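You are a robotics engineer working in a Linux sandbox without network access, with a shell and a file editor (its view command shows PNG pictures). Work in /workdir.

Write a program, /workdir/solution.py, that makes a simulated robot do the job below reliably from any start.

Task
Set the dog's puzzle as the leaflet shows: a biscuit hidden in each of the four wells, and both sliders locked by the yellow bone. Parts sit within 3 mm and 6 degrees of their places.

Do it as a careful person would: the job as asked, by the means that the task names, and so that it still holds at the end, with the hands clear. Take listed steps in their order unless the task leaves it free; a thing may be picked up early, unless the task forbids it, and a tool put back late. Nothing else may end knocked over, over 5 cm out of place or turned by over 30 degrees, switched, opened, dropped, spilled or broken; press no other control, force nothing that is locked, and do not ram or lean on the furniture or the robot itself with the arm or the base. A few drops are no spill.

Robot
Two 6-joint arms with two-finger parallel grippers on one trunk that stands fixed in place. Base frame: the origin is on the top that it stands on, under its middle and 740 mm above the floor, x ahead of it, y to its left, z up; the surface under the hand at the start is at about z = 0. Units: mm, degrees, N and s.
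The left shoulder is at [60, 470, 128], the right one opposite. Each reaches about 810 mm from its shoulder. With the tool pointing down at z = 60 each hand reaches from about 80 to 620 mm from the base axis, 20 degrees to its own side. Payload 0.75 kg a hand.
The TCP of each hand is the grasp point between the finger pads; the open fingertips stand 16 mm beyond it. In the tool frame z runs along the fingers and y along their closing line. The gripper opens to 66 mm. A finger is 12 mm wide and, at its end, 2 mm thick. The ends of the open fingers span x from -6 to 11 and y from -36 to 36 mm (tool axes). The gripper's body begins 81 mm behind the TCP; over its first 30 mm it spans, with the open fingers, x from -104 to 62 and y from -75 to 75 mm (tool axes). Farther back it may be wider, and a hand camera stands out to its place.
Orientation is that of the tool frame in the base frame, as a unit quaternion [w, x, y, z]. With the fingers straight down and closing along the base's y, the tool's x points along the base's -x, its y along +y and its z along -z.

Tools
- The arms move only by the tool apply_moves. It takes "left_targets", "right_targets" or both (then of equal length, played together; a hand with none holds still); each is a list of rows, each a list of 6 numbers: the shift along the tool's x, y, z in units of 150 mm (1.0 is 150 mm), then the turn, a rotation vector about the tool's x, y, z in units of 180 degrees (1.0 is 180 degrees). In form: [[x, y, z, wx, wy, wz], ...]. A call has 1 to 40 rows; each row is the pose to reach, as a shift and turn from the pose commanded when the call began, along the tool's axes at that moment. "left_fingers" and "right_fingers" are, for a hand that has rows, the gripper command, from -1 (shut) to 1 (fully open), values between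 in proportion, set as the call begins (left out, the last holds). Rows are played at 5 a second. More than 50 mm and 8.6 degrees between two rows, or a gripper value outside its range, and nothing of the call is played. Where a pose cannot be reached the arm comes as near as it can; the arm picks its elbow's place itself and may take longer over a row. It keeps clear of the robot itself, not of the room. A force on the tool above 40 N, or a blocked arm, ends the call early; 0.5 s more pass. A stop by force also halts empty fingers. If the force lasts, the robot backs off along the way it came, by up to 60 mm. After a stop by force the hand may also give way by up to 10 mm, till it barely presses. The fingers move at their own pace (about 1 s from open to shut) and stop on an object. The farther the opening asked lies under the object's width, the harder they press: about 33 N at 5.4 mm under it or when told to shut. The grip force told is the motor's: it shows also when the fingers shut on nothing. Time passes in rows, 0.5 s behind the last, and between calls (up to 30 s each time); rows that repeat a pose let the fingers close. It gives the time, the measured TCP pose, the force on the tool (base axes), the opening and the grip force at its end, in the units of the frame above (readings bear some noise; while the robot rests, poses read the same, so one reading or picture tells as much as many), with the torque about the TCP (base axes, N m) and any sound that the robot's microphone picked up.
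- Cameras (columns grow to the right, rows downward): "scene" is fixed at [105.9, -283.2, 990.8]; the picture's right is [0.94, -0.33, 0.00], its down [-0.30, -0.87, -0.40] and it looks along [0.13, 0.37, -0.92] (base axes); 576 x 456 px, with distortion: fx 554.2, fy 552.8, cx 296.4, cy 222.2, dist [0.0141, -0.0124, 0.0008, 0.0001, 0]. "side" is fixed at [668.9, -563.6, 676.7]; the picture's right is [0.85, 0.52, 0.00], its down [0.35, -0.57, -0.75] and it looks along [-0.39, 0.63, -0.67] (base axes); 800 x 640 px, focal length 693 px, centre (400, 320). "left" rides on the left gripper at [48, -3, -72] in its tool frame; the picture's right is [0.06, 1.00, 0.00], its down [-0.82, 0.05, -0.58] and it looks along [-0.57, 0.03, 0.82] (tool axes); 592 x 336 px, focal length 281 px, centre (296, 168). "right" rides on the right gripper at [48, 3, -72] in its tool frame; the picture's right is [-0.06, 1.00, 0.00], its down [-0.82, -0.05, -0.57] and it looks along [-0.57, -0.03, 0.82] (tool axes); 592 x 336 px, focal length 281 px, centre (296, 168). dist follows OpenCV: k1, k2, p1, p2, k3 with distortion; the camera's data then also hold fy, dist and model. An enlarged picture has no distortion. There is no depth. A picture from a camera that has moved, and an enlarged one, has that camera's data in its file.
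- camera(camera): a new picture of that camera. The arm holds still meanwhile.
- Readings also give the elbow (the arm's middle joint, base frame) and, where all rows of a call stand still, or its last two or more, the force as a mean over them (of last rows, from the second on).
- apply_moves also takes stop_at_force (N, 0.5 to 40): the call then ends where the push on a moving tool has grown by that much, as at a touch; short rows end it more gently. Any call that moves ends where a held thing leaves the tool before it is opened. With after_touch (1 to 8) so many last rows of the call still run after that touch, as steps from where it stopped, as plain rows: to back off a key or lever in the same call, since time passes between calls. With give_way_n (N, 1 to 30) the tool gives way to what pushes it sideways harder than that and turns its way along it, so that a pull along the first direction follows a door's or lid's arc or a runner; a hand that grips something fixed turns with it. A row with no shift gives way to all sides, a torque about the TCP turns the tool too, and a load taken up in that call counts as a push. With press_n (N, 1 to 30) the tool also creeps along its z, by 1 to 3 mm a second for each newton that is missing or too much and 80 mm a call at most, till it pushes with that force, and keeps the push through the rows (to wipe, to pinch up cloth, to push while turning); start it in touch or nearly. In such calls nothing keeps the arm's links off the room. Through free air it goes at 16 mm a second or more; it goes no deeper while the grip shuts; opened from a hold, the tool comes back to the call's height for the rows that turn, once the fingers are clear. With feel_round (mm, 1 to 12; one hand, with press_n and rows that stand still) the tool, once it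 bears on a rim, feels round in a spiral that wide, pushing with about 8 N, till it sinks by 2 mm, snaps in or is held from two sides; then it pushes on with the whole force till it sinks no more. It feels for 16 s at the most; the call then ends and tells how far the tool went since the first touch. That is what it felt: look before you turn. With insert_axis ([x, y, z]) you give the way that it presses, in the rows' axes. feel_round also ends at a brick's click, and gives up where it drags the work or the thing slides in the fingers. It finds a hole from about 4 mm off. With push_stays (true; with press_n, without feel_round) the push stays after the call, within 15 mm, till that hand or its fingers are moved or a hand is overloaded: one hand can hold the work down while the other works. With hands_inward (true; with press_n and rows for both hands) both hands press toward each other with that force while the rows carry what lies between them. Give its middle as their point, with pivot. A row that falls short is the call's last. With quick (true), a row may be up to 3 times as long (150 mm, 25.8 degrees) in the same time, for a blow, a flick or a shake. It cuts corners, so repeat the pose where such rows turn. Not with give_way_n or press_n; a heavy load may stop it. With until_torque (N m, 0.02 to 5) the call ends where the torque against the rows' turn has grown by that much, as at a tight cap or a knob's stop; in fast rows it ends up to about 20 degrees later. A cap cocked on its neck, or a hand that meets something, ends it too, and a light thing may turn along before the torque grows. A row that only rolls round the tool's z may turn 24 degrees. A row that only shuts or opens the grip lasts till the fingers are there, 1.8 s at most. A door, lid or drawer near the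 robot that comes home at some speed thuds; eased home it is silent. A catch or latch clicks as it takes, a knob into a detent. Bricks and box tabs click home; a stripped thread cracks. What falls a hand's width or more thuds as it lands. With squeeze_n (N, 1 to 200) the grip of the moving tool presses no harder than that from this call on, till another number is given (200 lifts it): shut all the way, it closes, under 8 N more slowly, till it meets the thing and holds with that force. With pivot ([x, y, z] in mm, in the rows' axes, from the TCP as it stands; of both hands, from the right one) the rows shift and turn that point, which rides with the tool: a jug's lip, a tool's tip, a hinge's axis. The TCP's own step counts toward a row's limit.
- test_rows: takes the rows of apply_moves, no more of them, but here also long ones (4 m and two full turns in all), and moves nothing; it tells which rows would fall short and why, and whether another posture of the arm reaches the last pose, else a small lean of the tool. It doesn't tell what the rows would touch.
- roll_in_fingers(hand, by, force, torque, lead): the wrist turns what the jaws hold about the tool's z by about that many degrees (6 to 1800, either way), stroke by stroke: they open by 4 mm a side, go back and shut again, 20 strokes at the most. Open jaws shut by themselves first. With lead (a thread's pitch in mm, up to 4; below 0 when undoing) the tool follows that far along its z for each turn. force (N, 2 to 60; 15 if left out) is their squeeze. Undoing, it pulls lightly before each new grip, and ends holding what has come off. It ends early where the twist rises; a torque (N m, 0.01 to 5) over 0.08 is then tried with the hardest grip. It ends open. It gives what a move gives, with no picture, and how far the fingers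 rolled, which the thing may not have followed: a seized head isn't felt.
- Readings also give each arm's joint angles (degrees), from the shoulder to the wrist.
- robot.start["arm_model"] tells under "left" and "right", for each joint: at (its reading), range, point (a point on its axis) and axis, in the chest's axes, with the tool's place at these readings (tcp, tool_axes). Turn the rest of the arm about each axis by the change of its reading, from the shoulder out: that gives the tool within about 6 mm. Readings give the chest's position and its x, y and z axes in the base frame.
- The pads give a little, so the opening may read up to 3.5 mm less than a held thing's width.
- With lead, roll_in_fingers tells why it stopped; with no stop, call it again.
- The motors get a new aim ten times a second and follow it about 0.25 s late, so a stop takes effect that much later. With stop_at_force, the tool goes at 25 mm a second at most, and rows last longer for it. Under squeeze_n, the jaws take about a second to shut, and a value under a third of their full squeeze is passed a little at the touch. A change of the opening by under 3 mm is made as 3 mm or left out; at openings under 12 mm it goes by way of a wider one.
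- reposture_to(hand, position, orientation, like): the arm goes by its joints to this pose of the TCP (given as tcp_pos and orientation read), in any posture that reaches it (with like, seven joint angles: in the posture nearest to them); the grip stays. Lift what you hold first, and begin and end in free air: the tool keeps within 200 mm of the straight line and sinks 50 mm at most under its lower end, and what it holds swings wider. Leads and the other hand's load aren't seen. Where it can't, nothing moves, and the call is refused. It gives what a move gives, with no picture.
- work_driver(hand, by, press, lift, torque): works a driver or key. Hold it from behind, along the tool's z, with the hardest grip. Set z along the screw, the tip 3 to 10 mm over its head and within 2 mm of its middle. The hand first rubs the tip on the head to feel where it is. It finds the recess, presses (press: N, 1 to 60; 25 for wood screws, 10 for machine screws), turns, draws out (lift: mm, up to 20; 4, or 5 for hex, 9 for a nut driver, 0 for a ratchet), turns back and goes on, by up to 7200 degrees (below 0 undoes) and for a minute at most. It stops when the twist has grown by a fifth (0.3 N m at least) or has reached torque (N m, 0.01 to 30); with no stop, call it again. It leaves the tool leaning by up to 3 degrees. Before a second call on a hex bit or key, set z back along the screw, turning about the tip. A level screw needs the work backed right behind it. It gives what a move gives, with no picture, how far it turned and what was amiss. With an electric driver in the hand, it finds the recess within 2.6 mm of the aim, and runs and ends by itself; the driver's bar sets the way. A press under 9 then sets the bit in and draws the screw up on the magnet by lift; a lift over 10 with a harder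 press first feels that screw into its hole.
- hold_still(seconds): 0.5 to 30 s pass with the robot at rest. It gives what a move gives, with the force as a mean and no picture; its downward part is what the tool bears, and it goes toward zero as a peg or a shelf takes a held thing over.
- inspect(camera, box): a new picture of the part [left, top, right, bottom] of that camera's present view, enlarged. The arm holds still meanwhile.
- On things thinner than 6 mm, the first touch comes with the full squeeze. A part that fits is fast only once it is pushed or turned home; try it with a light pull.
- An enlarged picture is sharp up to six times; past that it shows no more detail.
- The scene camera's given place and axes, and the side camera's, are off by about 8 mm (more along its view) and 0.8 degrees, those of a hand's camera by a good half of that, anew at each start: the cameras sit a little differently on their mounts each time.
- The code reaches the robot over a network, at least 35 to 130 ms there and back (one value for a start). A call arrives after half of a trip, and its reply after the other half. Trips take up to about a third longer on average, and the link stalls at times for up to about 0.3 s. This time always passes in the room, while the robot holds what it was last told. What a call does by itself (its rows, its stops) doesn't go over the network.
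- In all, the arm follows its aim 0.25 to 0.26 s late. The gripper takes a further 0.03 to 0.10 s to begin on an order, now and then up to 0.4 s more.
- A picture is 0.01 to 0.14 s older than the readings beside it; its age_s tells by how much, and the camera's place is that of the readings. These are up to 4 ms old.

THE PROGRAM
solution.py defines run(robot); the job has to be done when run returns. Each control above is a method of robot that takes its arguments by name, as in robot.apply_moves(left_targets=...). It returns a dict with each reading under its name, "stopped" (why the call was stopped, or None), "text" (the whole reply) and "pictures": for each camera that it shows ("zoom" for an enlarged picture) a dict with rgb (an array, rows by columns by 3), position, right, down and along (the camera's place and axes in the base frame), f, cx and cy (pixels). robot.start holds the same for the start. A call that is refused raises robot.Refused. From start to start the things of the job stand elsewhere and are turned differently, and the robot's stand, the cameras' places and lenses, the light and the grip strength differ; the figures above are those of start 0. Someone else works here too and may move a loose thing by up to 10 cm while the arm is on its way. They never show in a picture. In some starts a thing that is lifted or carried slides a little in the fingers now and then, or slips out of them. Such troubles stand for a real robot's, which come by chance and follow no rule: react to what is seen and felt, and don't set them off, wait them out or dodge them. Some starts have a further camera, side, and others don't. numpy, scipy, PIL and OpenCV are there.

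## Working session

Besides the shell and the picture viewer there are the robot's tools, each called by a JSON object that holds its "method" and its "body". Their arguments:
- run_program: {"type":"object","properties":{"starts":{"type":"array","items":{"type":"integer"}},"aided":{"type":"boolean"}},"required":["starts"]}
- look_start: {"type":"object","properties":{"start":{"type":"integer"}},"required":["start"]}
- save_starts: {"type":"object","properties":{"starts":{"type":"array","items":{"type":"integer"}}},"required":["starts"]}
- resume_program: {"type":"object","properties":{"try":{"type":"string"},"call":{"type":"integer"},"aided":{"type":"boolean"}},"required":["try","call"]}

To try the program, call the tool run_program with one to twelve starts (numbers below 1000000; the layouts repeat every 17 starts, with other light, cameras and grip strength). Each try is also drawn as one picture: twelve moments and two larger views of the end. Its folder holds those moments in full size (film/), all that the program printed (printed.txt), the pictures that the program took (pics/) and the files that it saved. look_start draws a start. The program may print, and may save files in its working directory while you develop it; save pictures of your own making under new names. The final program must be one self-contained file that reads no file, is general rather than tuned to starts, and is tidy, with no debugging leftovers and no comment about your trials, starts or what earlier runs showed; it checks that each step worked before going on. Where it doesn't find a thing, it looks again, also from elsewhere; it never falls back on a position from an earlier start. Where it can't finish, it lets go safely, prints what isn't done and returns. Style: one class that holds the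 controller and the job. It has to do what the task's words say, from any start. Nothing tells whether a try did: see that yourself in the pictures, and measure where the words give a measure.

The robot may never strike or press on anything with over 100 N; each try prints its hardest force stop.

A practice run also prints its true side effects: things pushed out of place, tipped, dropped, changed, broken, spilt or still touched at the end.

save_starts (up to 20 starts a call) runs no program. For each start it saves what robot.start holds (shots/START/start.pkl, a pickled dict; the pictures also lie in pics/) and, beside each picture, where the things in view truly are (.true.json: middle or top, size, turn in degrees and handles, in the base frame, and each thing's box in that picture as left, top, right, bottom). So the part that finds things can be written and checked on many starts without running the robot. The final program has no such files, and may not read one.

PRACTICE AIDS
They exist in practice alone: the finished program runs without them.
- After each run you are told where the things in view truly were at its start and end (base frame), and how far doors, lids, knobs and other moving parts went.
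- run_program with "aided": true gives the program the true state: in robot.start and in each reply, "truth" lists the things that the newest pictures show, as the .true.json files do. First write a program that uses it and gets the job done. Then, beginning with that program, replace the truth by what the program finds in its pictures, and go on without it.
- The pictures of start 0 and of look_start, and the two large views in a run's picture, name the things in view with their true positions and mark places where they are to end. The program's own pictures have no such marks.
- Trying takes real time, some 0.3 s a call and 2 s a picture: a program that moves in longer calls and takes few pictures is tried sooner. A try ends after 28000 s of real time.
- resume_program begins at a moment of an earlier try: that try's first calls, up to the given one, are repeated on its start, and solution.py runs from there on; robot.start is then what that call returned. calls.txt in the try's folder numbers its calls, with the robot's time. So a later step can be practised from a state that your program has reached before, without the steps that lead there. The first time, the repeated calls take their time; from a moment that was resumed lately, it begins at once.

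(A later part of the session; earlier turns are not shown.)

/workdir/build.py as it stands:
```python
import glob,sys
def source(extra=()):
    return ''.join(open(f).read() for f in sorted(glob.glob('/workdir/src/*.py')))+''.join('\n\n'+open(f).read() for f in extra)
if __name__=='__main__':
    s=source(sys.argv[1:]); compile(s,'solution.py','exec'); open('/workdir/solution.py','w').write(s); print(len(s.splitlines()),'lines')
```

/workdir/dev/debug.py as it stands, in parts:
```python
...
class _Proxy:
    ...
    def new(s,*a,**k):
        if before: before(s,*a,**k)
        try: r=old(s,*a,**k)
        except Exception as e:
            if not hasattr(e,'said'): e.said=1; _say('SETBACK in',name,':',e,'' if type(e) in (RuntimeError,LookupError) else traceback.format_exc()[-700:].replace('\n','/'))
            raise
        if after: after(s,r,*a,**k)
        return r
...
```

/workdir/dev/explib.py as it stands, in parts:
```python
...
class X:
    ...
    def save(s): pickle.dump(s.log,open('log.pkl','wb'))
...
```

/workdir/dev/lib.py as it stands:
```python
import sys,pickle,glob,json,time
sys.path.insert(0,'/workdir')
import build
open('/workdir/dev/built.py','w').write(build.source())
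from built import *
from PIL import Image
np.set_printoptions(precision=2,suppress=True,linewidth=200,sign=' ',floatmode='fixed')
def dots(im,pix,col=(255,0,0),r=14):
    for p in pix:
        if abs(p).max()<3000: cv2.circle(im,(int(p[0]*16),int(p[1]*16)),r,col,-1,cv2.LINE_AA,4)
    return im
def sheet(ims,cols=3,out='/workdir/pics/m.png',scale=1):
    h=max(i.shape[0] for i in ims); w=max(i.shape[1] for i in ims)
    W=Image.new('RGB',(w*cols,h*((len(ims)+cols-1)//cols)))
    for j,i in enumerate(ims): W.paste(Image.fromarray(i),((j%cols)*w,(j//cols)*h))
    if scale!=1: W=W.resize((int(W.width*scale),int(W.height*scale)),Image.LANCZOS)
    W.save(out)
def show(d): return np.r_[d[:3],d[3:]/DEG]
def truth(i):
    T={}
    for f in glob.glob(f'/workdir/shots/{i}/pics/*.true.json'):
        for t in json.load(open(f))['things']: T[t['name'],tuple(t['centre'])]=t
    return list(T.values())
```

```bash
cd /workdir && sed -n '110,150p;300,420p' src/c_vision.py; cat src/d_arm.py
```

```text
        pixels, free = project(view, frame, ring), np.ones(len(ring), bool)
        for other, outline, _, other_inward in hulls:
            if other is not corners:
                free &= ((pixels[:, None] - outline) * other_inward).sum(2).min(1) < -0.3
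        points.append(ring[free])
        normals.append(inward[side][free])
    points = np.vstack(points)
    return points, project(view, frame, points), np.vstack(normals), np.ones(len(points))


def fit_edges(view, image, outline, start, spread, reaches, least, hidden, prior=None):
    """The pose near start whose outline lies on the image's edges; spread is how far it may stray from the prior."""
    frame, prior, firmness = start, start if prior is None else prior, np.diag(1 / np.square(spread))
    fit = Record(pose=start, share=0.0, count=0, doubt=np.diag(np.square(spread)))
    for reach in reaches:
        points, pixels, normals, polar = outline(frame)
        seen = sample(hidden, pixels, 1) == 0 if len(points) else np.zeros(0, bool)
        if seen.sum() < 8:
            return fit
        points, pixels, normals, polar = points[seen], pixels[seen], normals[seen], polar[seen]
        offsets, found = edge_offsets(image, pixels, normals, reach, polar, least)
        goals = pixels + normals * offsets[:, None]
        for _ in range(3):
            relative = inverse(view.frame) @ frame
            local = transform(relative, points)
            flat = local[:, :2] / local[:, 2:]
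            misses = ((goals - view.centre - view.f * flat) * normals).sum(1)
            pull = (np.c_[normals, -(normals * flat).sum(1)] * view.f / local[:, 2:]) @ relative[:3, :3]
            jacobian = np.c_[pull, np.cross(points, pull)]
            weighted = jacobian.T * found / (1 + (misses / max(0.6, reach / 4)) ** 2)
            doubt = np.linalg.inv(weighted @ jacobian + firmness)
            step = doubt @ (weighted @ misses + firmness @ difference(frame, prior))
            frame = frame @ pose(step[:3], step[3:])
        agree = found & (abs(misses) < 1.2)
        fit = Record(pose=frame, share=agree.mean(), count=agree.sum(), doubt=doubt)
    return fit


def spread_of(flat, height, lean, turn):
    return np.array([flat, flat, height, lean * DEG, lean * DEG, turn * DEG])

    fit.hug = fit.afloat = 0
    if fit.count:
        inside, brink, outside = (sample(mask, pixels + depth * normals) > 0 for depth in (3.5, 0.5, -3.5))
        free = sample(near_hidden, pixels, 1) == 0
        fit.hug = (inside & ~outside & free).sum() / max(free.sum(), 1)
        if board is not None:
            sunken = ~in_sight(view, board, transform(raised(inverse(board) @ fit.pose, 3), points))
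            fit.afloat = (brink & free & sunken).sum()
    return fit


def fit_held_part(view, kind, start, spread, reach, board):
    """Fits a part over the board; the square cover also without its wall, which pales where it mirrors the board."""
    shapes = [kind]
    if kind is SQUARE_COVER:
        shapes.append(altered(kind, solids=[np.maximum(solid, (-np.inf, -np.inf, 16.5)) for solid in kind.solids]))
    return max((fit_part(view, shape, start, spread, reach, board) for shape in shapes), key=lambda fit: fit.share)


def fit_biscuit(view, board, starts, spread, reaches):
    """The best fit of a biscuit's outline by any change of colour, as it is much like the board's wood."""
    def outline(frame):
        points, pixels, normals, polar = solid_outline(view, frame, BISCUIT.solids)
        seen = in_sight(view, board, transform(raised(inverse(board) @ frame, -1), points))
        return points[seen], pixels[seen], normals[seen], 0 * polar[seen]

    hidden = grown(view.hidden, 3)
    return max((fit_edges(view, view.rgb, outline, start, spread, reaches, 0.04, hidden) for start in starts),
               key=lambda fit: fit.share * fit.count)


def fit_biscuit_in_well(view, board, well):
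    """The best fit of the top of a biscuit that lies flat in a well; match is the share of it that has its colour."""
    rim = oval_edge((0, 0, 15), 12.2, 12.2, 40, -1)

    def shown(frame, rows):
        return rows[in_sight(view, board, transform(inverse(board) @ frame, rows[:, :3]))]

    def outline(frame):
        return edge_outline(view, frame, shown(frame, rim))

    hidden = grown(view.hidden, 3)
    fit = max((fit_edges(view, view.rgb, outline, board @ well @ pose(shift), spread_of(2.5, 0.2, 0.2, 0.1), (3, 2, 2),
                         0.05, hidden) for shift in (0 * X, *turned(((2.2, 0),), count=6))), key=lambda fit: fit.count)
    fit.match = 0.0
    top = project(view, fit.pose, shown(fit.pose, turned(((10, 15), (7, 15), (4, 15)), count=12)))
    if fit.count and len(top):
        free, orange = sample(hidden, top, 1) == 0, colour_mask(without_wood(view, board), BISCUIT)
        fit.match = (sample(orange.astype(np.uint8), top) * free).sum() / max(free.sum(), 1)
    return fit


def blobs(view, kind, floor):
    """The patches of a kind's colour that are about as large as such a part, each with the place that it shows."""
    mask = (colour_mask(view, kind) & (robot_pixels(view) == 0)).astype(np.uint8)
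    mask = cv2.morphologyEx(mask, cv2.MORPH_OPEN, np.ones((3, 3)))
    count, labels, stats, centres = cv2.connectedComponentsWithStats(mask)
    found = []
    for label in range(1, count):
        place, area = on_plane(view, centres[label], floor + 0.4 * kind.height), stats[label, cv2.CC_STAT_AREA]
        distance = np.linalg.norm(view.frame[:3, 3] - place)
        if 0.2 < area / (np.pi * (kind.radius * view.f / distance) ** 2) < 4 and area >= 25 and \
                distance < 0.22 * view.f * kind.radius and -80 < place[0] < 800 and abs(place[1]) < 650:
            found.append(((labels == label).astype(np.uint8), place))
    return found


def find_parts(view, kind, sureness):
    """Fits of all parts of one kind that stand upright on the table; sureness is the spread of the table's height."""
    hidden, fits = robot_pixels(view), []
    for blob, place in blobs(view, kind, 0):
        starts = [pose((*place[:2], 0), Z * yaw) for yaw in np.arange(0, kind.period or 0.1, 15 * DEG)]
        for step in (8, 4):
            starts = sorted(starts, key=lambda frame: -overlap(view, frame, kind, blob, hidden)[0])[:4]
            starts = [pose((*shift, 0)) @ frame for frame in starts for shift in grid(*[(-step, 0, step)] * 2)]
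        starts = sorted(starts, key=lambda frame: -overlap(view, frame, kind, blob, hidden)[0])
        askew = [frame for frame in starts if abs(wrapped(heading(frame) - heading(starts[0]), np.pi)) > 0.6]
        spread = spread_of(30, sureness, 0.3, 30 if kind.period else 0.1)
        fit = max((fit_part(view, kind, frame, spread, 6) for frame in starts[:1] + askew[:1]),
                  key=lambda fit: fit.match + fit.share)
        if min(fit.match, fit.share) > 0.6 and fit.match + fit.share > 1.45 and fit.seen > 0.35:
            fits.append(fit)
    return fits


def clearance(kind, frame, board):
    """How high a part at frame is over the table or the board."""
    skin = np.vstack([np.vstack([solid, (solid + solid[::-1] * (1, 1, 0) + solid * Z) / 2]) for solid in kind.solids])
    x, y, z = transform(inverse(board) @ frame, skin * (0.92, 0.92, 1)).T
    return (z - board_height(x, y)).min()


def stray_spread(kind):
    """How far a part may be from a guess; a biscuit's outline tells little of its height."""
    return spread_of(7, 1, 2.5, 0.1) if kind is BISCUIT else spread_of(7, 7, 12, 12)


def find_stray(view, kind, board):
    """The best fit of a part that lies in any way on the table or the board, or None."""
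    view = without_wood(view, board) if kind is BISCUIT else view
    hidden, eye, fits = robot_pixels(view), view.frame[:3, 3], []
    spins = [pose(-0.35 * kind.height * Z, Z * spin) for spin in np.arange(0, kind.period or 0.1, np.pi / 2)]

    def dropped(turn, ray):
        frame = pose(eye + ray * (eye[2] - 85)) @ turn
        for _ in range(5):
            frame = pose(ray * max(0.8 * clearance(kind, frame, board), -3)) @ frame
        return frame

    for blob, place in blobs(view, kind, FLOOR / 2):
        for tip in (0, 15, 90) if kind is BISCUIT else (0, 15, 35, 60, 90, 120, 150, 180):
            starts = [dropped(pose(turn=Z * yaw) @ pose(turn=X * tip * DEG) @ spin, (place - eye) / (eye[2] - place[2]))
                      for yaw in np.arange(0, 360, 20) * DEG for spin in spins]
            starts.sort(key=lambda frame: -overlap(view, frame, kind, blob, hidden)[0])
            fits += [fit_part(view, kind, frame, stray_spread(kind), 7, board) for frame in starts[:4]]
    fits = [fit for fit in fits if fit.match > 0.7 and fit.share > 0.6 and fit.seen > 0.75
            and abs(clearance(kind, fit.pose, board)) < 9]
    return max(fits, key=lambda fit: 2 * fit.match + fit.share - 0.1 * tilt(fit.pose), default=None)


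# ---------------------------------------------------------------- the arms

JOINTS = [0, 1, 3, 4, 5, 6]
AXES = np.array([-Z, Y, Y, -X, Y, -X])
FLANGE = pose(turn=Y * np.pi / 2)
FULL_OPENING = 66.0
STIFFNESS = np.array([43, 265, 227, 10.4, 37, 10.4]) * 1000
# How far a joint's aim leads the joint while it turns backward and forward, and the least turn worth asking for.
USUAL_LEAD = np.array([[-0.12, -2.1, -0.45, -0.15, -1.15, -0.2], [0.12, 0.4, 0.9, 0.15, -0.55, 0.2]]) * DEG
LEAST_TURN = np.array([0.05, 0.25, 0.12, 0.15, 0.12, 0.3]) * DEG
# Spread of the errors in an arm's readings: one offset for each joint, then a shift and a turn of the tool.
ERROR_SPREAD = np.r_[np.array([1.5, 0.35, 0.4, 3, 1.5, 2.5]) * DEG, 1.2, 0.3, 0.5, np.full(3, 0.25 * DEG)]


def arm_of(start, side):
    model = start['arm_model'][side]
    points = np.array(model['point'])[JOINTS] + start['chest position']
    at, shoulder = np.array(model['at'])[JOINTS] * DEG, points[1]
    upper, fore, outward = points[2] - shoulder, points[4] - points[2], np.cross(model['axis'][1], Z)
    rise, slope = np.arctan2(upper[2], upper @ outward), np.arctan2(fore[2], fore @ outward)
    return Record(side=side, shoulder=shoulder, upper=np.linalg.norm(upper), fore=np.linalg.norm(fore),
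                  hand=np.linalg.norm(np.array(model['tcp']) + start['chest position'] - points[4]),
                  zero=np.array([0, -rise - at[1], rise - slope - at[2], 0, 0, 0]),
                  limits=np.array([model['range'][i] for i in JOINTS]).T * DEG, errors=np.zeros(12),
                  lead=USUAL_LEAD.copy(), held=None, parked=False, halted=False)


def links(arm, joints):
    frames = [pose(arm.shoulder)]
    for length, axis, angle in zip((0, 0, arm.upper, arm.fore, 0, 0), AXES, joints + arm.zero):
        frames.append(frames[-1] @ pose(X * length, axis * angle))
    return frames[1:] + [frames[-1] @ pose(X * arm.hand) @ FLANGE]


def tool_of(arm, joints):
    return links(arm, joints)[-1]


def stretch(arm, tool):
    return np.linalg.norm(tool[:3, 3] - arm.hand * tool[:3, 2] - arm.shoulder) / (arm.upper + arm.fore)


def joints_of(arm, tool):
    """Joint angles for a tool pose, elbow up; the arm comes out straight where the pose is too far."""
    x, y, z = tool[:3, 3] - arm.hand * tool[:3, 2] - arm.shoulder
    span, bearing, pitch = np.sqrt(x * x + y * y + z * z), np.arctan2(y, x), np.arctan2(z, np.hypot(x, y))
    rise, slope = (pitch + s * np.arccos(np.clip((a * a + span * span - b * b) / (2 * a * span), -1, 1))
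                   for s, a, b in ((1, arm.upper, arm.fore), (-1, arm.fore, arm.upper)))
    wrist = rotation(Y * slope) @ rotation(-Z * bearing) @ tool[:3, :3] @ FLANGE[:3, :3].T
    return np.array([-bearing, -rise, rise - slope, -np.arctan2(wrist[1, 0], -wrist[2, 0]),
                     np.arccos(np.clip(wrist[0, 0], -1, 1)), -np.arctan2(wrist[0, 1], wrist[0, 2])]) - arm.zero


def true_tool(arm, read_joints, errors):
    return tool_of(arm, read_joints + errors[:6]) @ pose(errors[6:9], errors[9:])


def joints_for(arm, tool):
    """What the joints must read for the tool truly to be there."""
    return joints_of(arm, tool @ inverse(pose(arm.errors[6:9], arm.errors[9:]))) - arm.errors[:6]


def jacobian_of(arm, joints, point):
    frames = np.array(links(arm, joints + arm.errors[:6])[:6])
    axes = np.einsum('nij,nj->ni', frames[:, :3, :3], AXES)
    return np.vstack([np.cross(axes, point - frames[:, :3, 3]).T, axes.T])


def within_reach(arm, tool, joints):
    room = np.minimum(joints - arm.limits[0], arm.limits[1] - joints).min()
    return stretch(arm, tool) < 0.975 and room > 7 * DEG and joints[4] > 15 * DEG


def drawn_in(arm, tool):
    """The pose itself, or the nearest one toward the shoulder that the arm reaches."""
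    while stretch(arm, tool) > 0.975:
        tool = pose(3 * unit(arm.shoulder + arm.hand * tool[:3, 2] - tool[:3, 3])) @ tool
    return tool


def pointing_down(point, yaw, lean=0.0):
    """A tool pose whose fingers lean toward yaw, with the camera on the other side."""
    return pose(point, Z * yaw) @ pose(turn=Y * (np.pi - lean))


def course(arm, start, end, pace):
    """Joint angles along a straight line of the tool, pace mm a row at most, easing in and out."""
    first, last = tool_of(arm, start)[:3, 3], tool_of(arm, end)[:3, 3]
    length = max(np.linalg.norm(last - first), 260 * abs(end - start).max())
    count = max(2, int(np.ceil(1.3 * length / pace)))
    path = []
    for share in np.arange(1, count) / count:
        share -= 0.3 * np.sin(2 * np.pi * share) / (2 * np.pi)
        joints = start + (end - start) * share
        tool, point = tool_of(arm, joints), first + (last - first) * share
        swing = wrapped(np.angle(complex(*(point - arm.shoulder)[:2]) / complex(*(tool[:3, 3] - arm.shoulder)[:2])))
        tool = pose(turn=Z * swing) @ tool
        tool[:3, 3] = point
        path.append(joints + wrapped(joints_of(arm, tool) - joints))
    return path + [end]


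def short_steps(arm, start, end):
    """Joint angles that lead to end in steps no longer than a row may be."""
    gap, middle = difference(tool_of(arm, start), tool_of(arm, end)), (start + end) / 2
    if np.linalg.norm(gap[:3]) < 48 and np.linalg.norm(gap[3:]) < 8.3 * DEG:
        return [end]
    return short_steps(arm, start, middle) + short_steps(arm, middle, end)


def calibrated(arms, sightings, board):
    """Both arms' reading errors and the board's pose that best explain the sightings (arm, joints, fit in the tool)."""
    def solve(moved_at):
        spread = np.r_[ERROR_SPREAD, ERROR_SPREAD, 40, 40, 5 * DEG, 60, 60, 20 * DEG]

        def board_of(values, index):
            x, y, yaw = values[24:27] + values[27:] * (index >= moved_at)
            return board @ pose((x, y, 0), Z * yaw)

        def misses(values):
            rows = [values / spread]
            for index, (arm, joints, fit) in enumerate(sightings):
                errors = values[:12] if arm is arms[0] else values[12:24]
                miss = difference(true_tool(arm, joints, errors) @ fit.pose, board_of(values, index))
                noise = 2 * fit.doubt + np.diag(np.square(spread_of(0.4, 0.4, 0.1, 0.12)))
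                rows.append(np.linalg.solve(np.linalg.cholesky(noise), miss))
            return np.concatenate(rows)

        values = np.zeros(len(spread))
        for _ in range(4):
            now = misses(values)
            slopes = np.array([(misses(values + step) - now) * 1000 for step in np.diag(spread) / 1000]).T
            values -= spread * np.linalg.lstsq(slopes, now, rcond=None)[0]
        return np.square(misses(values)).sum(), values, board_of(values, len(sightings) - 1)

    best = solve(len(sightings))
    if best[0] > 15 * len(sightings):
        best = min([best] + [solve(index) for index in range(1, len(sightings))], key=lambda result: result[0])
    return best[1][:24].reshape(2, 12), best[2]


# ---------------------------------------------------------------- room to move

NEARBY = np.vstack([0 * Z, turned(((1.5, 0), (3, 0), (4.5, 0)), count=8)])


def hand_points(opening):
    """Points on the gripper in the tool frame, each with the room that it needs."""
    fingers = [(x, s * (opening / 2 + y), FINGERTIP - h, 2 + 0.08 * h) for s in (1, -1) for h in (0, 6, 12, 25, 45, 66)
               for x in (7.7 + 0.192 * h, -2.3 - 0.36 * h) for y in (0.1 * h, 1.6 + 0.463 * h)]
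    body = np.vstack([grid((-35, 15, 62), (-75, -38, 0, 38, 75), (-81, -140), (10,)),
                      grid((-112, -72), (-24, 0, 24), (-84, -135), (10,)), [(0, 0, -200, 55)]])
    return np.vstack([fingers, body])


OPEN_HAND = hand_points(FULL_OPENING)


def post_distance(points, posts):
    """Distance of each point from the nearest of some upright cylinders (x, y, radius, height)."""
    posts = np.array(posts)
    beside = np.linalg.norm(points[:, None, :2] - posts[:, :2], axis=2) - posts[:, 2]
    return np.maximum(beside, points[:, None, 2] - posts[:, 3]).min(1)


def board_distance(points, board):
    x, y, z = transform(inverse(board), points).T
    distance = np.maximum(np.maximum(abs(x) - 105, abs(y) - 92), z - RAIL_TOP)
    near = distance < 6
    if near.any():
        dx, dy, _ = NEARBY.T
        over = z[near, None] - board_height(x[near, None] + dx, y[near, None] + dy)
        distance[near] = np.minimum(np.maximum(np.hypot(dx, dy), over).min(1), 6)
    return distance


def leaflet_distance(points, leaflet):
    x, y, z = transform(inverse(leaflet), points).T
    before_face = (z * LEAFLET_TOP[1] - y * LEAFLET_TOP[2]) / np.linalg.norm(LEAFLET_TOP)
    return np.max([abs(x) - LEAFLET_HALF, before_face, y - LEAFLET_DEPTH, z - LEAFLET_TOP[2]], axis=0) - 8
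```

```bash
cd /workdir && rm -rf src_v10 && cp -r src src_v10 && python3 build.py && awk 'length>120' solution.py | wc -l; python3 -m pyflakes solution.py 2>&1 | head; grep -n "truth\|open(\|pickle" solution.py; md5sum solution.py; cat dev/ends.py; cat dev/bt.py
```

```text
1785 lines
0
python3.13: No module named pyflakes
ae16c4f10c0265ca323fa0f74c77ff40  solution.py
import sys,numpy as np
W=[(-55.5,-40),(55.5,-40),(-52,46),(52,46)]
G={'b':W,'s':W[:2],'o':[(0,-40)],'r':[W[2]],'g':[W[3]]}; ZZ={'b':17,'s':47,'o':46,'r':55,'g':49}; P={'s':180,'o':180,'g':90}
for l in open(f'ends/{sys.argv[1]}.txt'):
    n,rest=l.split(' ',1); items=[i.split() for i in rest.split(';')]
    bx,by,ba=map(float,items[0][1:]); c,s=np.cos(np.radians(ba)),np.sin(np.radians(ba))
    out={k:[] for k in G}; yaw=[];dz=[]
    for k,*v in items[1:]:
        v=list(map(float,v)); x,y=v[0]-bx,v[1]-by; p=np.array([c*x+s*y,-s*x+c*y])
        d=np.linalg.norm(np.array(G[k])-p,axis=1); out[k].append((int(d.argmin()),d.min())); dz.append(abs(v[2]-ZZ[k]))
        if k in P: yaw.append(abs((v[3]-ba+P[k]/2)%P[k]-P[k]/2))
    print(n,'wells',sorted(i for i,_ in out['b']),'bisc',' '.join('%.1f'%d for _,d in sorted(out['b'])),'| parts',' '.join('%.1f'%d for k in 'sorg' for _,d in out[k]),'| dz',max(dz),'yaw',max(yaw))
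from lib import *
from ov import pic_of
run=sys.argv[1]; bx,by,ba=map(float,sys.argv[2:5])
d=f'/workdir/runs/{run}'
files=sorted(glob.glob(d+'/pics/*_left.png')+glob.glob(d+'/pics/*_right.png'))
tab={s:table_colour(pic_of(d+f'/pics/000_{s}.png')) for s in ('left','right')}
B=pose((bx,by,0),Z*ba*DEG); ims=[]
for f in files[5:]:
    j=pic_of(f); side=f.split('_')[-1][:-4]
    v=view_of(j,tab[side],camera_pose(j))
    fit=find_board(v,B[:3,3],70,spread_of(30,15,4,8))
    if not fit or fit.share<0.6 or abs(wrapped(heading(fit.pose)-heading(B)))>0.3: continue
    v.hidden=robot_pixels(v)
    out=[]
    for w in WELLS:
        g=fit_biscuit_in_well(v,fit.pose,pose((*w,WELL_FLOOR)))
        at=(inverse(fit.pose)@g.pose)[:2,3]-w
        out.append('%5.1f %5.1f (%2d %.1f)'%(*at,g.count,g.match) if g.share>0.76 and g.count>=18 and g.match>0.2 else ' '*20)
    print(f.split('/')[-1].ljust(14),'%.2f'%fit.share,' | '.join(out),flush=True)
```

{"method": "run_program", "body": {"starts": [2001,2002,2003,2004,2005,2006,2007,2008,2009,2010,2011,2012]}}

```text
start 2001: the program ran to its end; ended at 604 s after 437 calls; force stops 0; side effects: none; picture: runs/037_start2001/film.png
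truly, at the start (base frame, mm): dog puzzle board middle [295.0, 9.0, 21.0], turned -174.0 degrees; dog biscuit middle [180.0, 155.0, 8.0], turned -140.0 degrees; dog biscuit middle [254.0, 338.0, 8.0], turned -41.0 degrees; dog biscuit middle [251.0, 205.0, 8.0], turned -80.0 degrees; dog biscuit middle [289.0, 280.0, 8.0], turned 64.0 degrees; blue slider middle [505.0, 149.0, 18.0], turned -60.0 degrees; blue slider middle [253.0, -388.0, 18.0], turned -45.0 degrees; yellow bone block middle [286.0, -164.0, 17.0], turned 7.0 degrees; red round cover middle [485.0, -65.0, 26.0], turned 178.0 degrees; green square cover middle [416.0, 348.0, 20.0], turned -142.0 degrees; leaflet middle [673.0, -35.0, 133.0], turned -88.0 degrees
truly, at the end (base frame, mm): dog puzzle board middle [291.0, 8.0, 21.0], turned -173.0 degrees; dog biscuit middle [246.0, -43.0, 17.0], turned -149.0 degrees; dog biscuit middle [348.0, -30.0, 17.0], turned -159.0 degrees; dog biscuit middle [231.0, 42.0, 17.0], turned -91.0 degrees; dog biscuit middle [342.0, 54.0, 17.0], turned 35.0 degrees; blue slider middle [342.0, 54.0, 47.0], turned 7.0 degrees; blue slider middle [231.0, 42.0, 47.0], turned -173.0 degrees; yellow bone block middle [286.0, 47.0, 46.0], turned -173.0 degrees; red round cover middle [347.0, -31.0, 55.0], turned -176.0 degrees; green square cover middle [244.0, -44.0, 49.0], turned -173.0 degrees
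The puzzle is set.

start 2002: the program ran to its end; ended at 623 s after 448 calls; force stops 0; side effects: none; picture: runs/037_start2002/film.png
truly, at the start (base frame, mm): dog puzzle board middle [331.0, -130.0, 21.0], turned -94.0 degrees; dog biscuit middle [212.0, 79.0, 8.0], turned -113.0 degrees; dog biscuit middle [144.0, 50.0, 8.0], turned 153.0 degrees; dog biscuit middle [166.0, -25.0, 8.0], turned 37.0 degrees; dog biscuit middle [250.0, 286.0, 8.0], turned -1.0 degrees; blue slider middle [498.0, 14.0, 18.0], turned 82.0 degrees; blue slider middle [367.0, -310.0, 18.0], turned -156.0 degrees; yellow bone block middle [250.0, -350.0, 17.0], turned 14.0 degrees; red round cover middle [501.0, -265.0, 26.0], turned -178.0 degrees; green square cover middle [365.0, 98.0, 20.0], turned 153.0 degrees; leaflet middle [658.0, -146.0, 133.0], turned -88.0 degrees
truly, at the end (base frame, mm): dog puzzle board middle [330.0, -130.0, 21.0], turned -94.0 degrees; dog biscuit middle [373.0, -186.0, 17.0], turned -147.0 degrees; dog biscuit middle [293.0, -73.0, 17.0], turned 44.0 degrees; dog biscuit middle [286.0, -183.0, 17.0], turned 65.0 degrees; dog biscuit middle [378.0, -81.0, 17.0], turned -108.0 degrees; blue slider middle [287.0, -184.0, 47.0], turned 86.0 degrees; blue slider middle [294.0, -72.0, 47.0], turned 86.0 degrees; yellow bone block middle [289.0, -129.0, 46.0], turned 86.0 degrees; red round cover middle [379.0, -82.0, 55.0], turned -151.0 degrees; green square cover middle [372.0, -186.0, 49.0], turned 176.0 degrees
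Setback: the biscuit is no longer where it was
The puzzle is set.

start 2003: the program ran to its end; ended at 650 s after 455 calls; force stops 0; side effects: none; picture: runs/037_start2003/film.png
truly, at the start (base frame, mm): dog puzzle board middle [198.0, -43.0, 21.0], turned -68.0 degrees; dog biscuit middle [391.0, -233.0, 8.0], turned 11.0 degrees; dog biscuit middle [299.0, -287.0, 8.0], turned -135.0 degrees; dog biscuit middle [233.0, -246.0, 8.0], turned -146.0 degrees; dog biscuit middle [181.0, -260.0, 8.0], turned 92.0 degrees; blue slider middle [16.0, -127.0, 18.0], turned -115.0 degrees; blue slider middle [145.0, 278.0, 18.0], turned 90.0 degrees; yellow bone block middle [276.0, 218.0, 17.0], turned 164.0 degrees; red round cover middle [21.0, 234.0, 26.0], turned -73.0 degrees; green square cover middle [111.0, -249.0, 20.0], turned -113.0 degrees
truly, at the end (base frame, mm): dog puzzle board middle [196.0, -38.0, 21.0], turned -70.0 degrees; dog biscuit middle [222.0, 25.0, 17.0], turned 42.0 degrees; dog biscuit middle [257.0, -71.0, 17.0], turned -123.0 degrees; dog biscuit middle [179.0, -105.0, 17.0], turned 46.0 degrees; dog biscuit middle [141.0, -1.0, 17.0], turned -84.0 degrees; blue slider middle [178.0, -105.0, 47.0], turned -70.0 degrees; blue slider middle [141.0, 1.0, 47.0], turned 110.0 degrees; yellow bone block middle [159.0, -52.0, 46.0], turned -70.0 degrees; red round cover middle [221.0, 27.0, 55.0], turned -174.0 degrees; green square cover middle [257.0, -73.0, 49.0], turned -160.0 degrees
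The puzzle is set.

start 2004: the program ran to its end; ended at 700 s after 519 calls; force stops 0; side effects: none; picture: runs/037_start2004/film.png
truly, at the start (base frame, mm): dog puzzle board middle [246.0, 54.0, 21.0], turned -36.0 degrees; dog biscuit middle [222.0, -210.0, 8.0], turned -140.0 degrees; dog biscuit middle [162.0, -281.0, 8.0], turned 70.0 degrees; dog biscuit middle [190.0, -144.0, 8.0], turned 51.0 degrees; dog biscuit middle [58.0, -171.0, 8.0], turned 90.0 degrees; blue slider middle [-30.0, -194.0, 18.0], turned 163.0 degrees; blue slider middle [46.0, 226.0, 18.0], turned 39.0 degrees; yellow bone block middle [261.0, 304.0, 17.0], turned -119.0 degrees; red round cover middle [151.0, 267.0, 26.0], turned 142.0 degrees; green square cover middle [358.0, -135.0, 20.0], turned -100.0 degrees
truly, at the end (base frame, mm): dog puzzle board middle [246.0, 51.0, 21.0], turned -35.0 degrees; dog biscuit middle [178.0, 50.0, 17.0], turned -109.0 degrees; dog biscuit middle [230.0, 118.0, 17.0], turned -4.0 degrees; dog biscuit middle [267.0, -15.0, 17.0], turned 28.0 degrees; dog biscuit middle [314.0, 59.0, 17.0], turned 97.0 degrees; blue slider middle [269.0, -14.0, 47.0], turned 145.0 degrees; blue slider middle [177.0, 51.0, 47.0], turned -35.0 degrees; yellow bone block middle [222.0, 19.0, 46.0], turned 144.0 degrees; red round cover middle [230.0, 119.0, 55.0], turned 154.0 degrees; green square cover middle [315.0, 57.0, 49.0], turned -125.0 degrees
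The puzzle is set.

start 2005: the program ran to its end; ended at 757 s after 527 calls; force stops 0; side effects: none; picture: runs/037_start2005/film.png
truly, at the start (base frame, mm): dog puzzle board middle [388.0, 234.0, 21.0], turned -40.0 degrees; dog biscuit middle [320.0, 28.0, 8.0], turned 47.0 degrees; dog biscuit middle [383.0, -62.0, 8.0], turned 52.0 degrees; dog biscuit middle [165.0, -92.0, 8.0], turned 159.0 degrees; dog biscuit middle [7.0, -116.0, 8.0], turned 15.0 degrees; blue slider middle [79.0, -105.0, 18.0], turned -135.0 degrees; blue slider middle [128.0, 210.0, 18.0], turned -107.0 degrees; yellow bone block middle [11.0, 284.0, 17.0], turned 123.0 degrees; red round cover middle [232.0, 28.0, 26.0], turned 85.0 degrees; green square cover middle [1.0, -221.0, 20.0], turned 117.0 degrees
truly, at the end (base frame, mm): dog puzzle board middle [386.0, 235.0, 21.0], turned -41.0 degrees; dog biscuit middle [401.0, 168.0, 17.0], turned -23.0 degrees; dog biscuit middle [375.0, 304.0, 17.0], turned 68.0 degrees; dog biscuit middle [318.0, 240.0, 17.0], turned 121.0 degrees; dog biscuit middle [455.0, 237.0, 17.0], turned 20.0 degrees; blue slider middle [402.0, 168.0, 47.0], turned -41.0 degrees; blue slider middle [317.0, 241.0, 47.0], turned 140.0 degrees; yellow bone block middle [359.0, 206.0, 46.0], turned -41.0 degrees; red round cover middle [376.0, 304.0, 55.0], turned 121.0 degrees; green square cover middle [454.0, 236.0, 49.0], turned 139.0 degrees
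The puzzle is set.

start 2006: the program ran to its end; ended at 618 s after 440 calls; force stops 0; side effects: none; picture: runs/037_start2006/film.png
truly, at the start (base frame, mm): dog puzzle board middle [356.0, 23.0, 21.0], turned -84.0 degrees; dog biscuit middle [188.0, 38.0, 8.0], turned -76.0 degrees; dog biscuit middle [165.0, 224.0, 8.0], turned 82.0 degrees; dog biscuit middle [162.0, 106.0, 8.0], turned 42.0 degrees; dog biscuit middle [262.0, 236.0, 8.0], turned 154.0 degrees; blue slider middle [369.0, 212.0, 18.0], turned 172.0 degrees; blue slider middle [378.0, -181.0, 18.0], turned -9.0 degrees; yellow bone block middle [193.0, -121.0, 17.0], turned 39.0 degrees; red round cover middle [471.0, -257.0, 26.0], turned 173.0 degrees; green square cover middle [506.0, 126.0, 20.0], turned -180.0 degrees; leaflet middle [645.0, 67.0, 133.0], turned -90.0 degrees
truly, at the end (base frame, mm): dog puzzle board middle [351.0, 21.0, 21.0], turned -85.0 degrees; dog biscuit middle [317.0, -38.0, 17.0], turned -129.0 degrees; dog biscuit middle [392.0, 76.0, 17.0], turned 106.0 degrees; dog biscuit middle [402.0, -26.0, 17.0], turned 4.0 degrees; dog biscuit middle [308.0, 73.0, 17.0], turned 138.0 degrees; blue slider middle [307.0, 73.0, 47.0], turned 95.0 degrees; blue slider middle [317.0, -39.0, 47.0], turned 95.0 degrees; yellow bone block middle [312.0, 16.0, 46.0], turned 95.0 degrees; red round cover middle [393.0, 76.0, 55.0], turned -167.0 degrees; green square cover middle [401.0, -26.0, 49.0], turned -175.0 degrees
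The puzzle is set.

start 2007: the program ran to its end; ended at 467 s after 295 calls; force stops 0; side effects: none; picture: runs/037_start2007/film.png
truly, at the start (base frame, mm): dog puzzle board middle [352.0, 49.0, 21.0], turned 12.0 degrees; dog biscuit middle [307.0, -190.0, 8.0], turned 6.0 degrees; dog biscuit middle [252.0, -252.0, 8.0], turned -2.0 degrees; dog biscuit middle [-2.0, -146.0, 8.0], turned 12.0 degrees; dog biscuit middle [4.0, -205.0, 8.0], turned 139.0 degrees; blue slider middle [108.0, -156.0, 18.0], turned 151.0 degrees; blue slider middle [82.0, 304.0, 18.0], turned 2.0 degrees; yellow bone block middle [198.0, 274.0, 17.0], turned 86.0 degrees; red round cover middle [151.0, 90.0, 26.0], turned 155.0 degrees; green square cover middle [378.0, -196.0, 20.0], turned -8.0 degrees
truly, at the end (base frame, mm): dog puzzle board middle [352.0, 49.0, 21.0], turned 12.0 degrees; dog biscuit middle [291.0, 81.0, 17.0], turned 28.0 degrees; dog biscuit middle [306.0, -1.0, 17.0], turned -111.0 degrees; dog biscuit middle [414.0, 20.0, 43.0], turned 11.0 degrees; dog biscuit middle [414.0, 23.0, 22.0], turned 174.0 degrees; blue slider middle [108.0, -156.0, 18.0], turned 151.0 degrees; blue slider middle [82.0, 304.0, 18.0], turned 2.0 degrees; yellow bone block middle [198.0, 274.0, 17.0], turned 86.0 degrees; red round cover middle [151.0, 90.0, 26.0], turned 155.0 degrees; green square cover middle [378.0, -196.0, 20.0], turned -8.0 degrees
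Setback: the biscuit is no longer where it was
Setback: the biscuit under the second slider does not lie in its place
Setback: neither hand can bring a biscuit to its place
Setback: neither hand can bring a biscuit to its place
Setback: neither hand can bring a biscuit to its place
Setback: neither hand can bring a biscuit to its place
Setback: neither hand can bring a biscuit to its place
Setback: neither hand can bring a biscuit to its place
Setback: neither hand can bring a biscuit to its place
Setback: the biscuit under the second slider does not lie in its place
Setback: neither hand can bring a biscuit to its place
Not done: biscuit under the second slider, biscuit under the square cover, first slider, second slider, bone, round cover, square cover.

start 2008: the program ran to its end; ended at 694 s after 487 calls; force stops 0; side effects: none; picture: runs/037_start2008/film.png
truly, at the start (base frame, mm): dog puzzle board middle [350.0, 9.0, 21.0], turned 170.0 degrees; dog biscuit middle [374.0, -197.0, 8.0], turned -108.0 degrees; dog biscuit middle [214.0, -271.0, 8.0], turned 128.0 degrees; dog biscuit middle [157.0, -223.0, 8.0], turned 46.0 degrees; dog biscuit middle [4.0, -251.0, 8.0], turned 93.0 degrees; blue slider middle [47.0, -135.0, 18.0], turned -99.0 degrees; blue slider middle [-5.0, 225.0, 18.0], turned -141.0 degrees; yellow bone block middle [352.0, 239.0, 17.0], turned -126.0 degrees; red round cover middle [135.0, -29.0, 26.0], turned 115.0 degrees; green square cover middle [219.0, -164.0, 20.0], turned 78.0 degrees
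truly, at the end (base frame, mm): dog puzzle board middle [348.0, 9.0, 21.0], turned 170.0 degrees; dog biscuit middle [301.0, 57.0, 17.0], turned -92.0 degrees; dog biscuit middle [391.0, -46.0, 17.0], turned 129.0 degrees; dog biscuit middle [410.0, 38.0, 17.0], turned 35.0 degrees; blue slider middle [299.0, 57.0, 47.0], turned 170.0 degrees; blue slider middle [410.0, 38.0, 47.0], turned -11.0 degrees; yellow bone block middle [354.0, 49.0, 46.0], turned -10.0 degrees; red round cover middle [391.0, -47.0, 55.0], turned 46.0 degrees; green square cover middle [287.0, -28.0, 49.0], turned 80.0 degrees
The puzzle is set.

start 2009: the program ran to its end; ended at 588 s after 446 calls; force stops 0; side effects: none; picture: runs/037_start2009/film.png
truly, at the start (base frame, mm): dog puzzle board middle [193.0, 9.0, 21.0], turned 164.0 degrees; dog biscuit middle [121.0, 205.0, 8.0], turned 95.0 degrees; dog biscuit middle [125.0, 264.0, 8.0], turned -52.0 degrees; dog biscuit middle [229.0, 206.0, 8.0], turned 66.0 degrees; dog biscuit middle [208.0, 302.0, 8.0], turned 133.0 degrees; blue slider middle [306.0, 243.0, 18.0], turned 1.0 degrees; blue slider middle [251.0, -254.0, 18.0], turned -129.0 degrees; yellow bone block middle [284.0, -352.0, 17.0], turned 164.0 degrees; red round cover middle [405.0, -160.0, 26.0], turned 14.0 degrees; green square cover middle [347.0, 386.0, 20.0], turned 133.0 degrees; leaflet middle [563.0, 181.0, 133.0], turned -71.0 degrees
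truly, at the end (base frame, mm): dog puzzle board middle [193.0, 9.0, 21.0], turned 164.0 degrees; dog biscuit middle [131.0, -20.0, 17.0], turned 157.0 degrees; dog biscuit middle [257.0, 34.0, 17.0], turned -111.0 degrees; dog biscuit middle [230.0, -49.0, 17.0], turned 32.0 degrees; dog biscuit middle [151.0, 62.0, 17.0], turned 68.0 degrees; blue slider middle [258.0, 32.0, 47.0], turned -16.0 degrees; blue slider middle [150.0, 62.0, 47.0], turned 164.0 degrees; yellow bone block middle [205.0, 47.0, 46.0], turned 164.0 degrees; red round cover middle [231.0, -49.0, 55.0], turned -92.0 degrees; green square cover middle [130.0, -20.0, 49.0], turned -106.0 degrees
The puzzle is set.

start 2010: the program ran to its end; ended at 673 s after 514 calls; force stops 0; side effects: none; picture: runs/037_start2010/film.png
truly, at the start (base frame, mm): dog puzzle board middle [213.0, -97.0, 21.0], turned -180.0 degrees; dog biscuit middle [355.0, 61.0, 8.0], turned 12.0 degrees; dog biscuit middle [285.0, 185.0, 8.0], turned 50.0 degrees; dog biscuit middle [432.0, 24.0, 8.0], turned -33.0 degrees; dog biscuit middle [388.0, 210.0, 8.0], turned -165.0 degrees; blue slider middle [463.0, 124.0, 18.0], turned -3.0 degrees; blue slider middle [340.0, -245.0, 18.0], turned 166.0 degrees; yellow bone block middle [132.0, -323.0, 17.0], turned -28.0 degrees; red round cover middle [242.0, -277.0, 26.0], turned 33.0 degrees; green square cover middle [316.0, 308.0, 20.0], turned -15.0 degrees; leaflet middle [631.0, -97.0, 133.0], turned -90.0 degrees
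truly, at the end (base frame, mm): dog puzzle board middle [212.0, -98.0, 21.0], turned 180.0 degrees; dog biscuit middle [157.0, -59.0, 17.0], turned -15.0 degrees; dog biscuit middle [264.0, -144.0, 17.0], turned -61.0 degrees; dog biscuit middle [160.0, -143.0, 17.0], turned 27.0 degrees; dog biscuit middle [267.0, -59.0, 17.0], turned 165.0 degrees; blue slider middle [156.0, -58.0, 47.0], turned 0.0 degrees; blue slider middle [267.0, -59.0, 47.0], turned 180.0 degrees; yellow bone block middle [211.0, -59.0, 46.0], turned 0.0 degrees; red round cover middle [263.0, -144.0, 55.0], turned 50.0 degrees; green square cover middle [159.0, -143.0, 49.0], turned 0.0 degrees
Setback: the right hand cannot put the biscuit there as it holds it
The puzzle is set.

start 2011: the program ran to its end; ended at 676 s after 496 calls; force stops 0; side effects: none; picture: runs/037_start2011/film.png
truly, at the start (base frame, mm): dog puzzle board middle [245.0, 10.0, 21.0], turned 137.0 degrees; dog biscuit middle [234.0, 221.0, 8.0], turned -103.0 degrees; dog biscuit middle [253.0, 272.0, 8.0], turned -14.0 degrees; dog biscuit middle [315.0, 250.0, 8.0], turned -86.0 degrees; dog biscuit middle [373.0, 280.0, 8.0], turned 67.0 degrees; blue slider middle [477.0, 101.0, 18.0], turned 114.0 degrees; blue slider middle [299.0, -316.0, 18.0], turned 159.0 degrees; yellow bone block middle [198.0, -230.0, 17.0], turned 177.0 degrees; red round cover middle [479.0, -200.0, 26.0], turned 169.0 degrees; green square cover middle [468.0, 314.0, 20.0], turned -37.0 degrees; leaflet middle [662.0, 50.0, 133.0], turned -82.0 degrees
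truly, at the end (base frame, mm): dog puzzle board middle [243.0, 12.0, 21.0], turned 137.0 degrees; dog biscuit middle [249.0, -58.0, 17.0], turned -117.0 degrees; dog biscuit middle [229.0, 78.0, 17.0], turned -163.0 degrees; dog biscuit middle [310.0, 3.0, 17.0], turned 7.0 degrees; dog biscuit middle [174.0, 14.0, 17.0], turned -139.0 degrees; blue slider middle [229.0, 80.0, 47.0], turned 137.0 degrees; blue slider middle [311.0, 3.0, 47.0], turned 138.0 degrees; yellow bone block middle [270.0, 40.0, 46.0], turned 137.0 degrees; red round cover middle [250.0, -58.0, 55.0], turned -144.0 degrees; green square cover middle [173.0, 14.0, 49.0], turned 138.0 degrees
The puzzle is set.

start 2012: the program ran to its end; ended at 698 s after 497 calls; force stops 0; side effects: none; picture: runs/037_start2012/film.png
truly, at the start (base frame, mm): dog puzzle board middle [235.0, -41.0, 21.0], turned 28.0 degrees; dog biscuit middle [186.0, 129.0, 8.0], turned -64.0 degrees; dog biscuit middle [148.0, 284.0, 8.0], turned -57.0 degrees; dog biscuit middle [321.0, 209.0, 8.0], turned 60.0 degrees; dog biscuit middle [291.0, 309.0, 8.0], turned 67.0 degrees; blue slider middle [438.0, 224.0, 18.0], turned 110.0 degrees; blue slider middle [304.0, -372.0, 18.0], turned 136.0 degrees; yellow bone block middle [493.0, -245.0, 17.0], turned 25.0 degrees; red round cover middle [210.0, -317.0, 26.0], turned -109.0 degrees; green square cover middle [359.0, 300.0, 20.0], turned -30.0 degrees; leaflet middle [640.0, 60.0, 133.0], turned -96.0 degrees
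truly, at the end (base frame, mm): dog puzzle board middle [232.0, -39.0, 21.0], turned 29.0 degrees; dog biscuit middle [300.0, -48.0, 17.0], turned -68.0 degrees; dog biscuit middle [203.0, -101.0, 17.0], turned -163.0 degrees; dog biscuit middle [165.0, -24.0, 17.0], turned 89.0 degrees; dog biscuit middle [256.0, 25.0, 17.0], turned -137.0 degrees; blue slider middle [300.0, -47.0, 47.0], turned 29.0 degrees; blue slider middle [202.0, -101.0, 47.0], turned -151.0 degrees; yellow bone block middle [251.0, -75.0, 46.0], turned -151.0 degrees; red round cover middle [165.0, -25.0, 55.0], turned 173.0 degrees; green square cover middle [256.0, 27.0, 49.0], turned 119.0 degrees
Setback: the slider is no longer where it was
The puzzle is set.
```

View /workdir/runs/037_start2007/film.png

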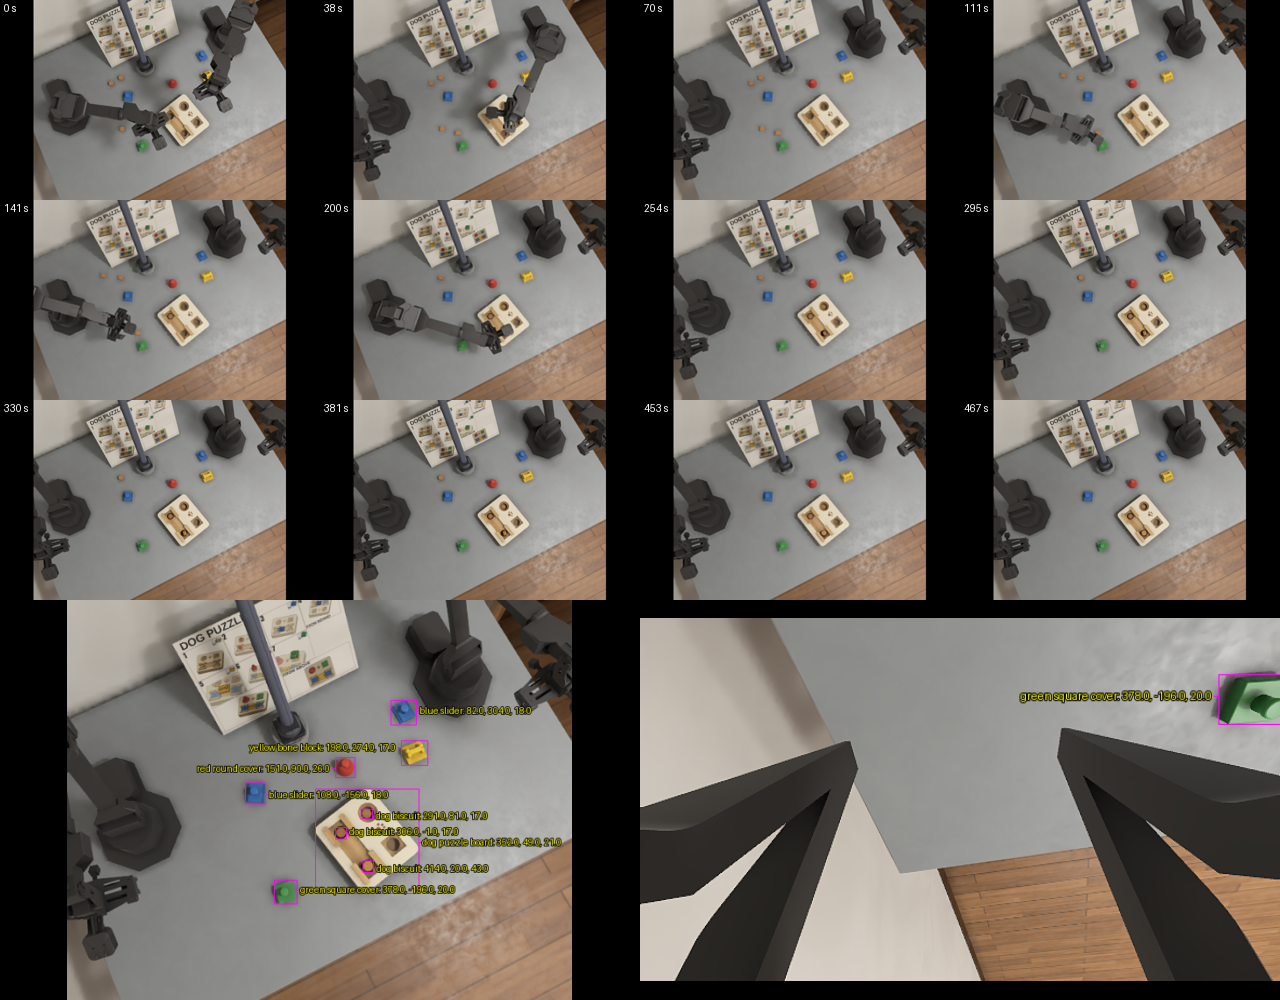

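```bash
cd /workdir && ls runs/037_start2007/pics/*.png | sed 's/.*\///' | tr '\n' ' '; grep -c . runs/037_start2007/calls.txt; grep camera runs/037_start2007/calls.txt | awk '{printf "%s@%s ",$1,$2}'
```

```text
000_left.png 000_right.png 000_scene.png 000_side.png 004_left.png 009_left.png 014_left.png 019_right.png 023_right.png 028_right.png 031_side.png 032_scene.png 035_left.png 037_left.png 040_left.png 044_right.png 047_right.png 049_right.png 052_side.png 053_scene.png 057_right.png 059_right.png 064_side.png 065_scene.png 069_right.png 071_right.png 074_right.png 080_right.png 084_right.png 088_right.png 091_right.png 097_right.png 101_right.png 103_right.png 106_right.png 112_right.png 116_right.png 119_right.png 122_right.png 126_right.png 132_right.png 136_right.png 138_right.png 146_right.png 150_right.png 154_right.png 158_right.png 163_right.png 167_right.png 176_right.png 183_right.png 186_right.png 191_left.png 194_left.png 198_side.png 199_scene.png 200_scene.png 201_side.png 204_right.png 207_side.png 208_scene.png 209_scene.png 210_side.png 213_right.png 216_side.png 217_scene.png 218_scene.png 219_side.png 222_right.png 225_side.png 226_scene.png 227_scene.png 228_side.png 231_right.png 234_side.png 235_scene.png 236_scene.png 237_side.png 240_right.png 243_side.png 244_scene.png 245_scene.png 246_side.png 249_right.png 252_side.png 253_scene.png 254_scene.png 255_side.png 258_right.png 261_side.png 262_scene.png 263_scene.png 264_side.png 267_right.png 270_right.png 272_right.png 277_right.png 282_right.png 285_right.png 288_right.png 291_right.png 296_right.png 303_right.png 306_right.png 310_left.png 313_left.png 317_side.png 318_scene.png 319_scene.png 320_side.png 323_right.png 295
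4@4.7 8@8.2 12@11.7 16@17.0 20@20.5 24@24.1 27@26.9 28@29.7 30@38.5 32@42.4 34@46.2 37@55.6 39@59.5 41@63.6 43@70.5 44@73.5 47@84.0 49@86.4 53@94.2 54@96.9 57@104.8 59@106.8 62@109.6 67@115.1 70@123.3 73@126.3 76@128.9 81@133.7 84@140.7 86@143.0 89@146.1 94@151.6 97@156.8 100@160.4 103@162.8 106@165.2 112@171.7 115@177.4 117@180.5 124@188.2 128@192.5 131@200.4 135@205.1 140@210.1 143@212.8 152@222.5 158@229.0 161@232.1 165@241.6 168@247.2 171@253.7 172@256.6 173@259.2 174@259.2 177@264.5 180@271.9 181@274.6 182@277.2 183@277.3 186@282.6 189@289.7 190@292.5 191@295.0 192@295.1 195@300.3 198@307.6 199@310.3 200@312.8 201@312.9 204@317.9 207@325.0 208@327.6 209@330.0 210@330.1 213@335.4 216@343.0 217@345.5 218@347.8 219@347.9 222@352.9 225@360.3 226@362.7 227@364.9 228@365.0 231@370.0 234@377.0 235@379.2 236@381.2 237@381.3 240@386.5 243@392.2 245@394.7 250@399.8 254@404.1 257@411.0 260@414.2 263@417.1 268@421.8 274@428.4 277@431.4 281@440.6 284@446.3 287@452.7 288@454.2 289@455.6 290@455.6 293@460.6 
```

```bash
cd /workdir && python3 - <<'E'
from PIL import Image,ImageDraw
N='132 136 138 146 150 154 158 163 167 176 183 186 204 270 277 291 296 303'.split()
W=Image.new('RGB',(444*3,252*6))
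for i,n in enumerate(N):
    m=Image.open(f'runs/037_start2007/pics/{n}_right.png').convert('RGB').resize((444,252),Image.LANCZOS); ImageDraw.Draw(m).text((5,5),n,fill=(255,0,0))
    W.paste(m,((i%3)*444,(i//3)*252))
W.save('/tmp/a.png')
E
```

```text
(no output)
```

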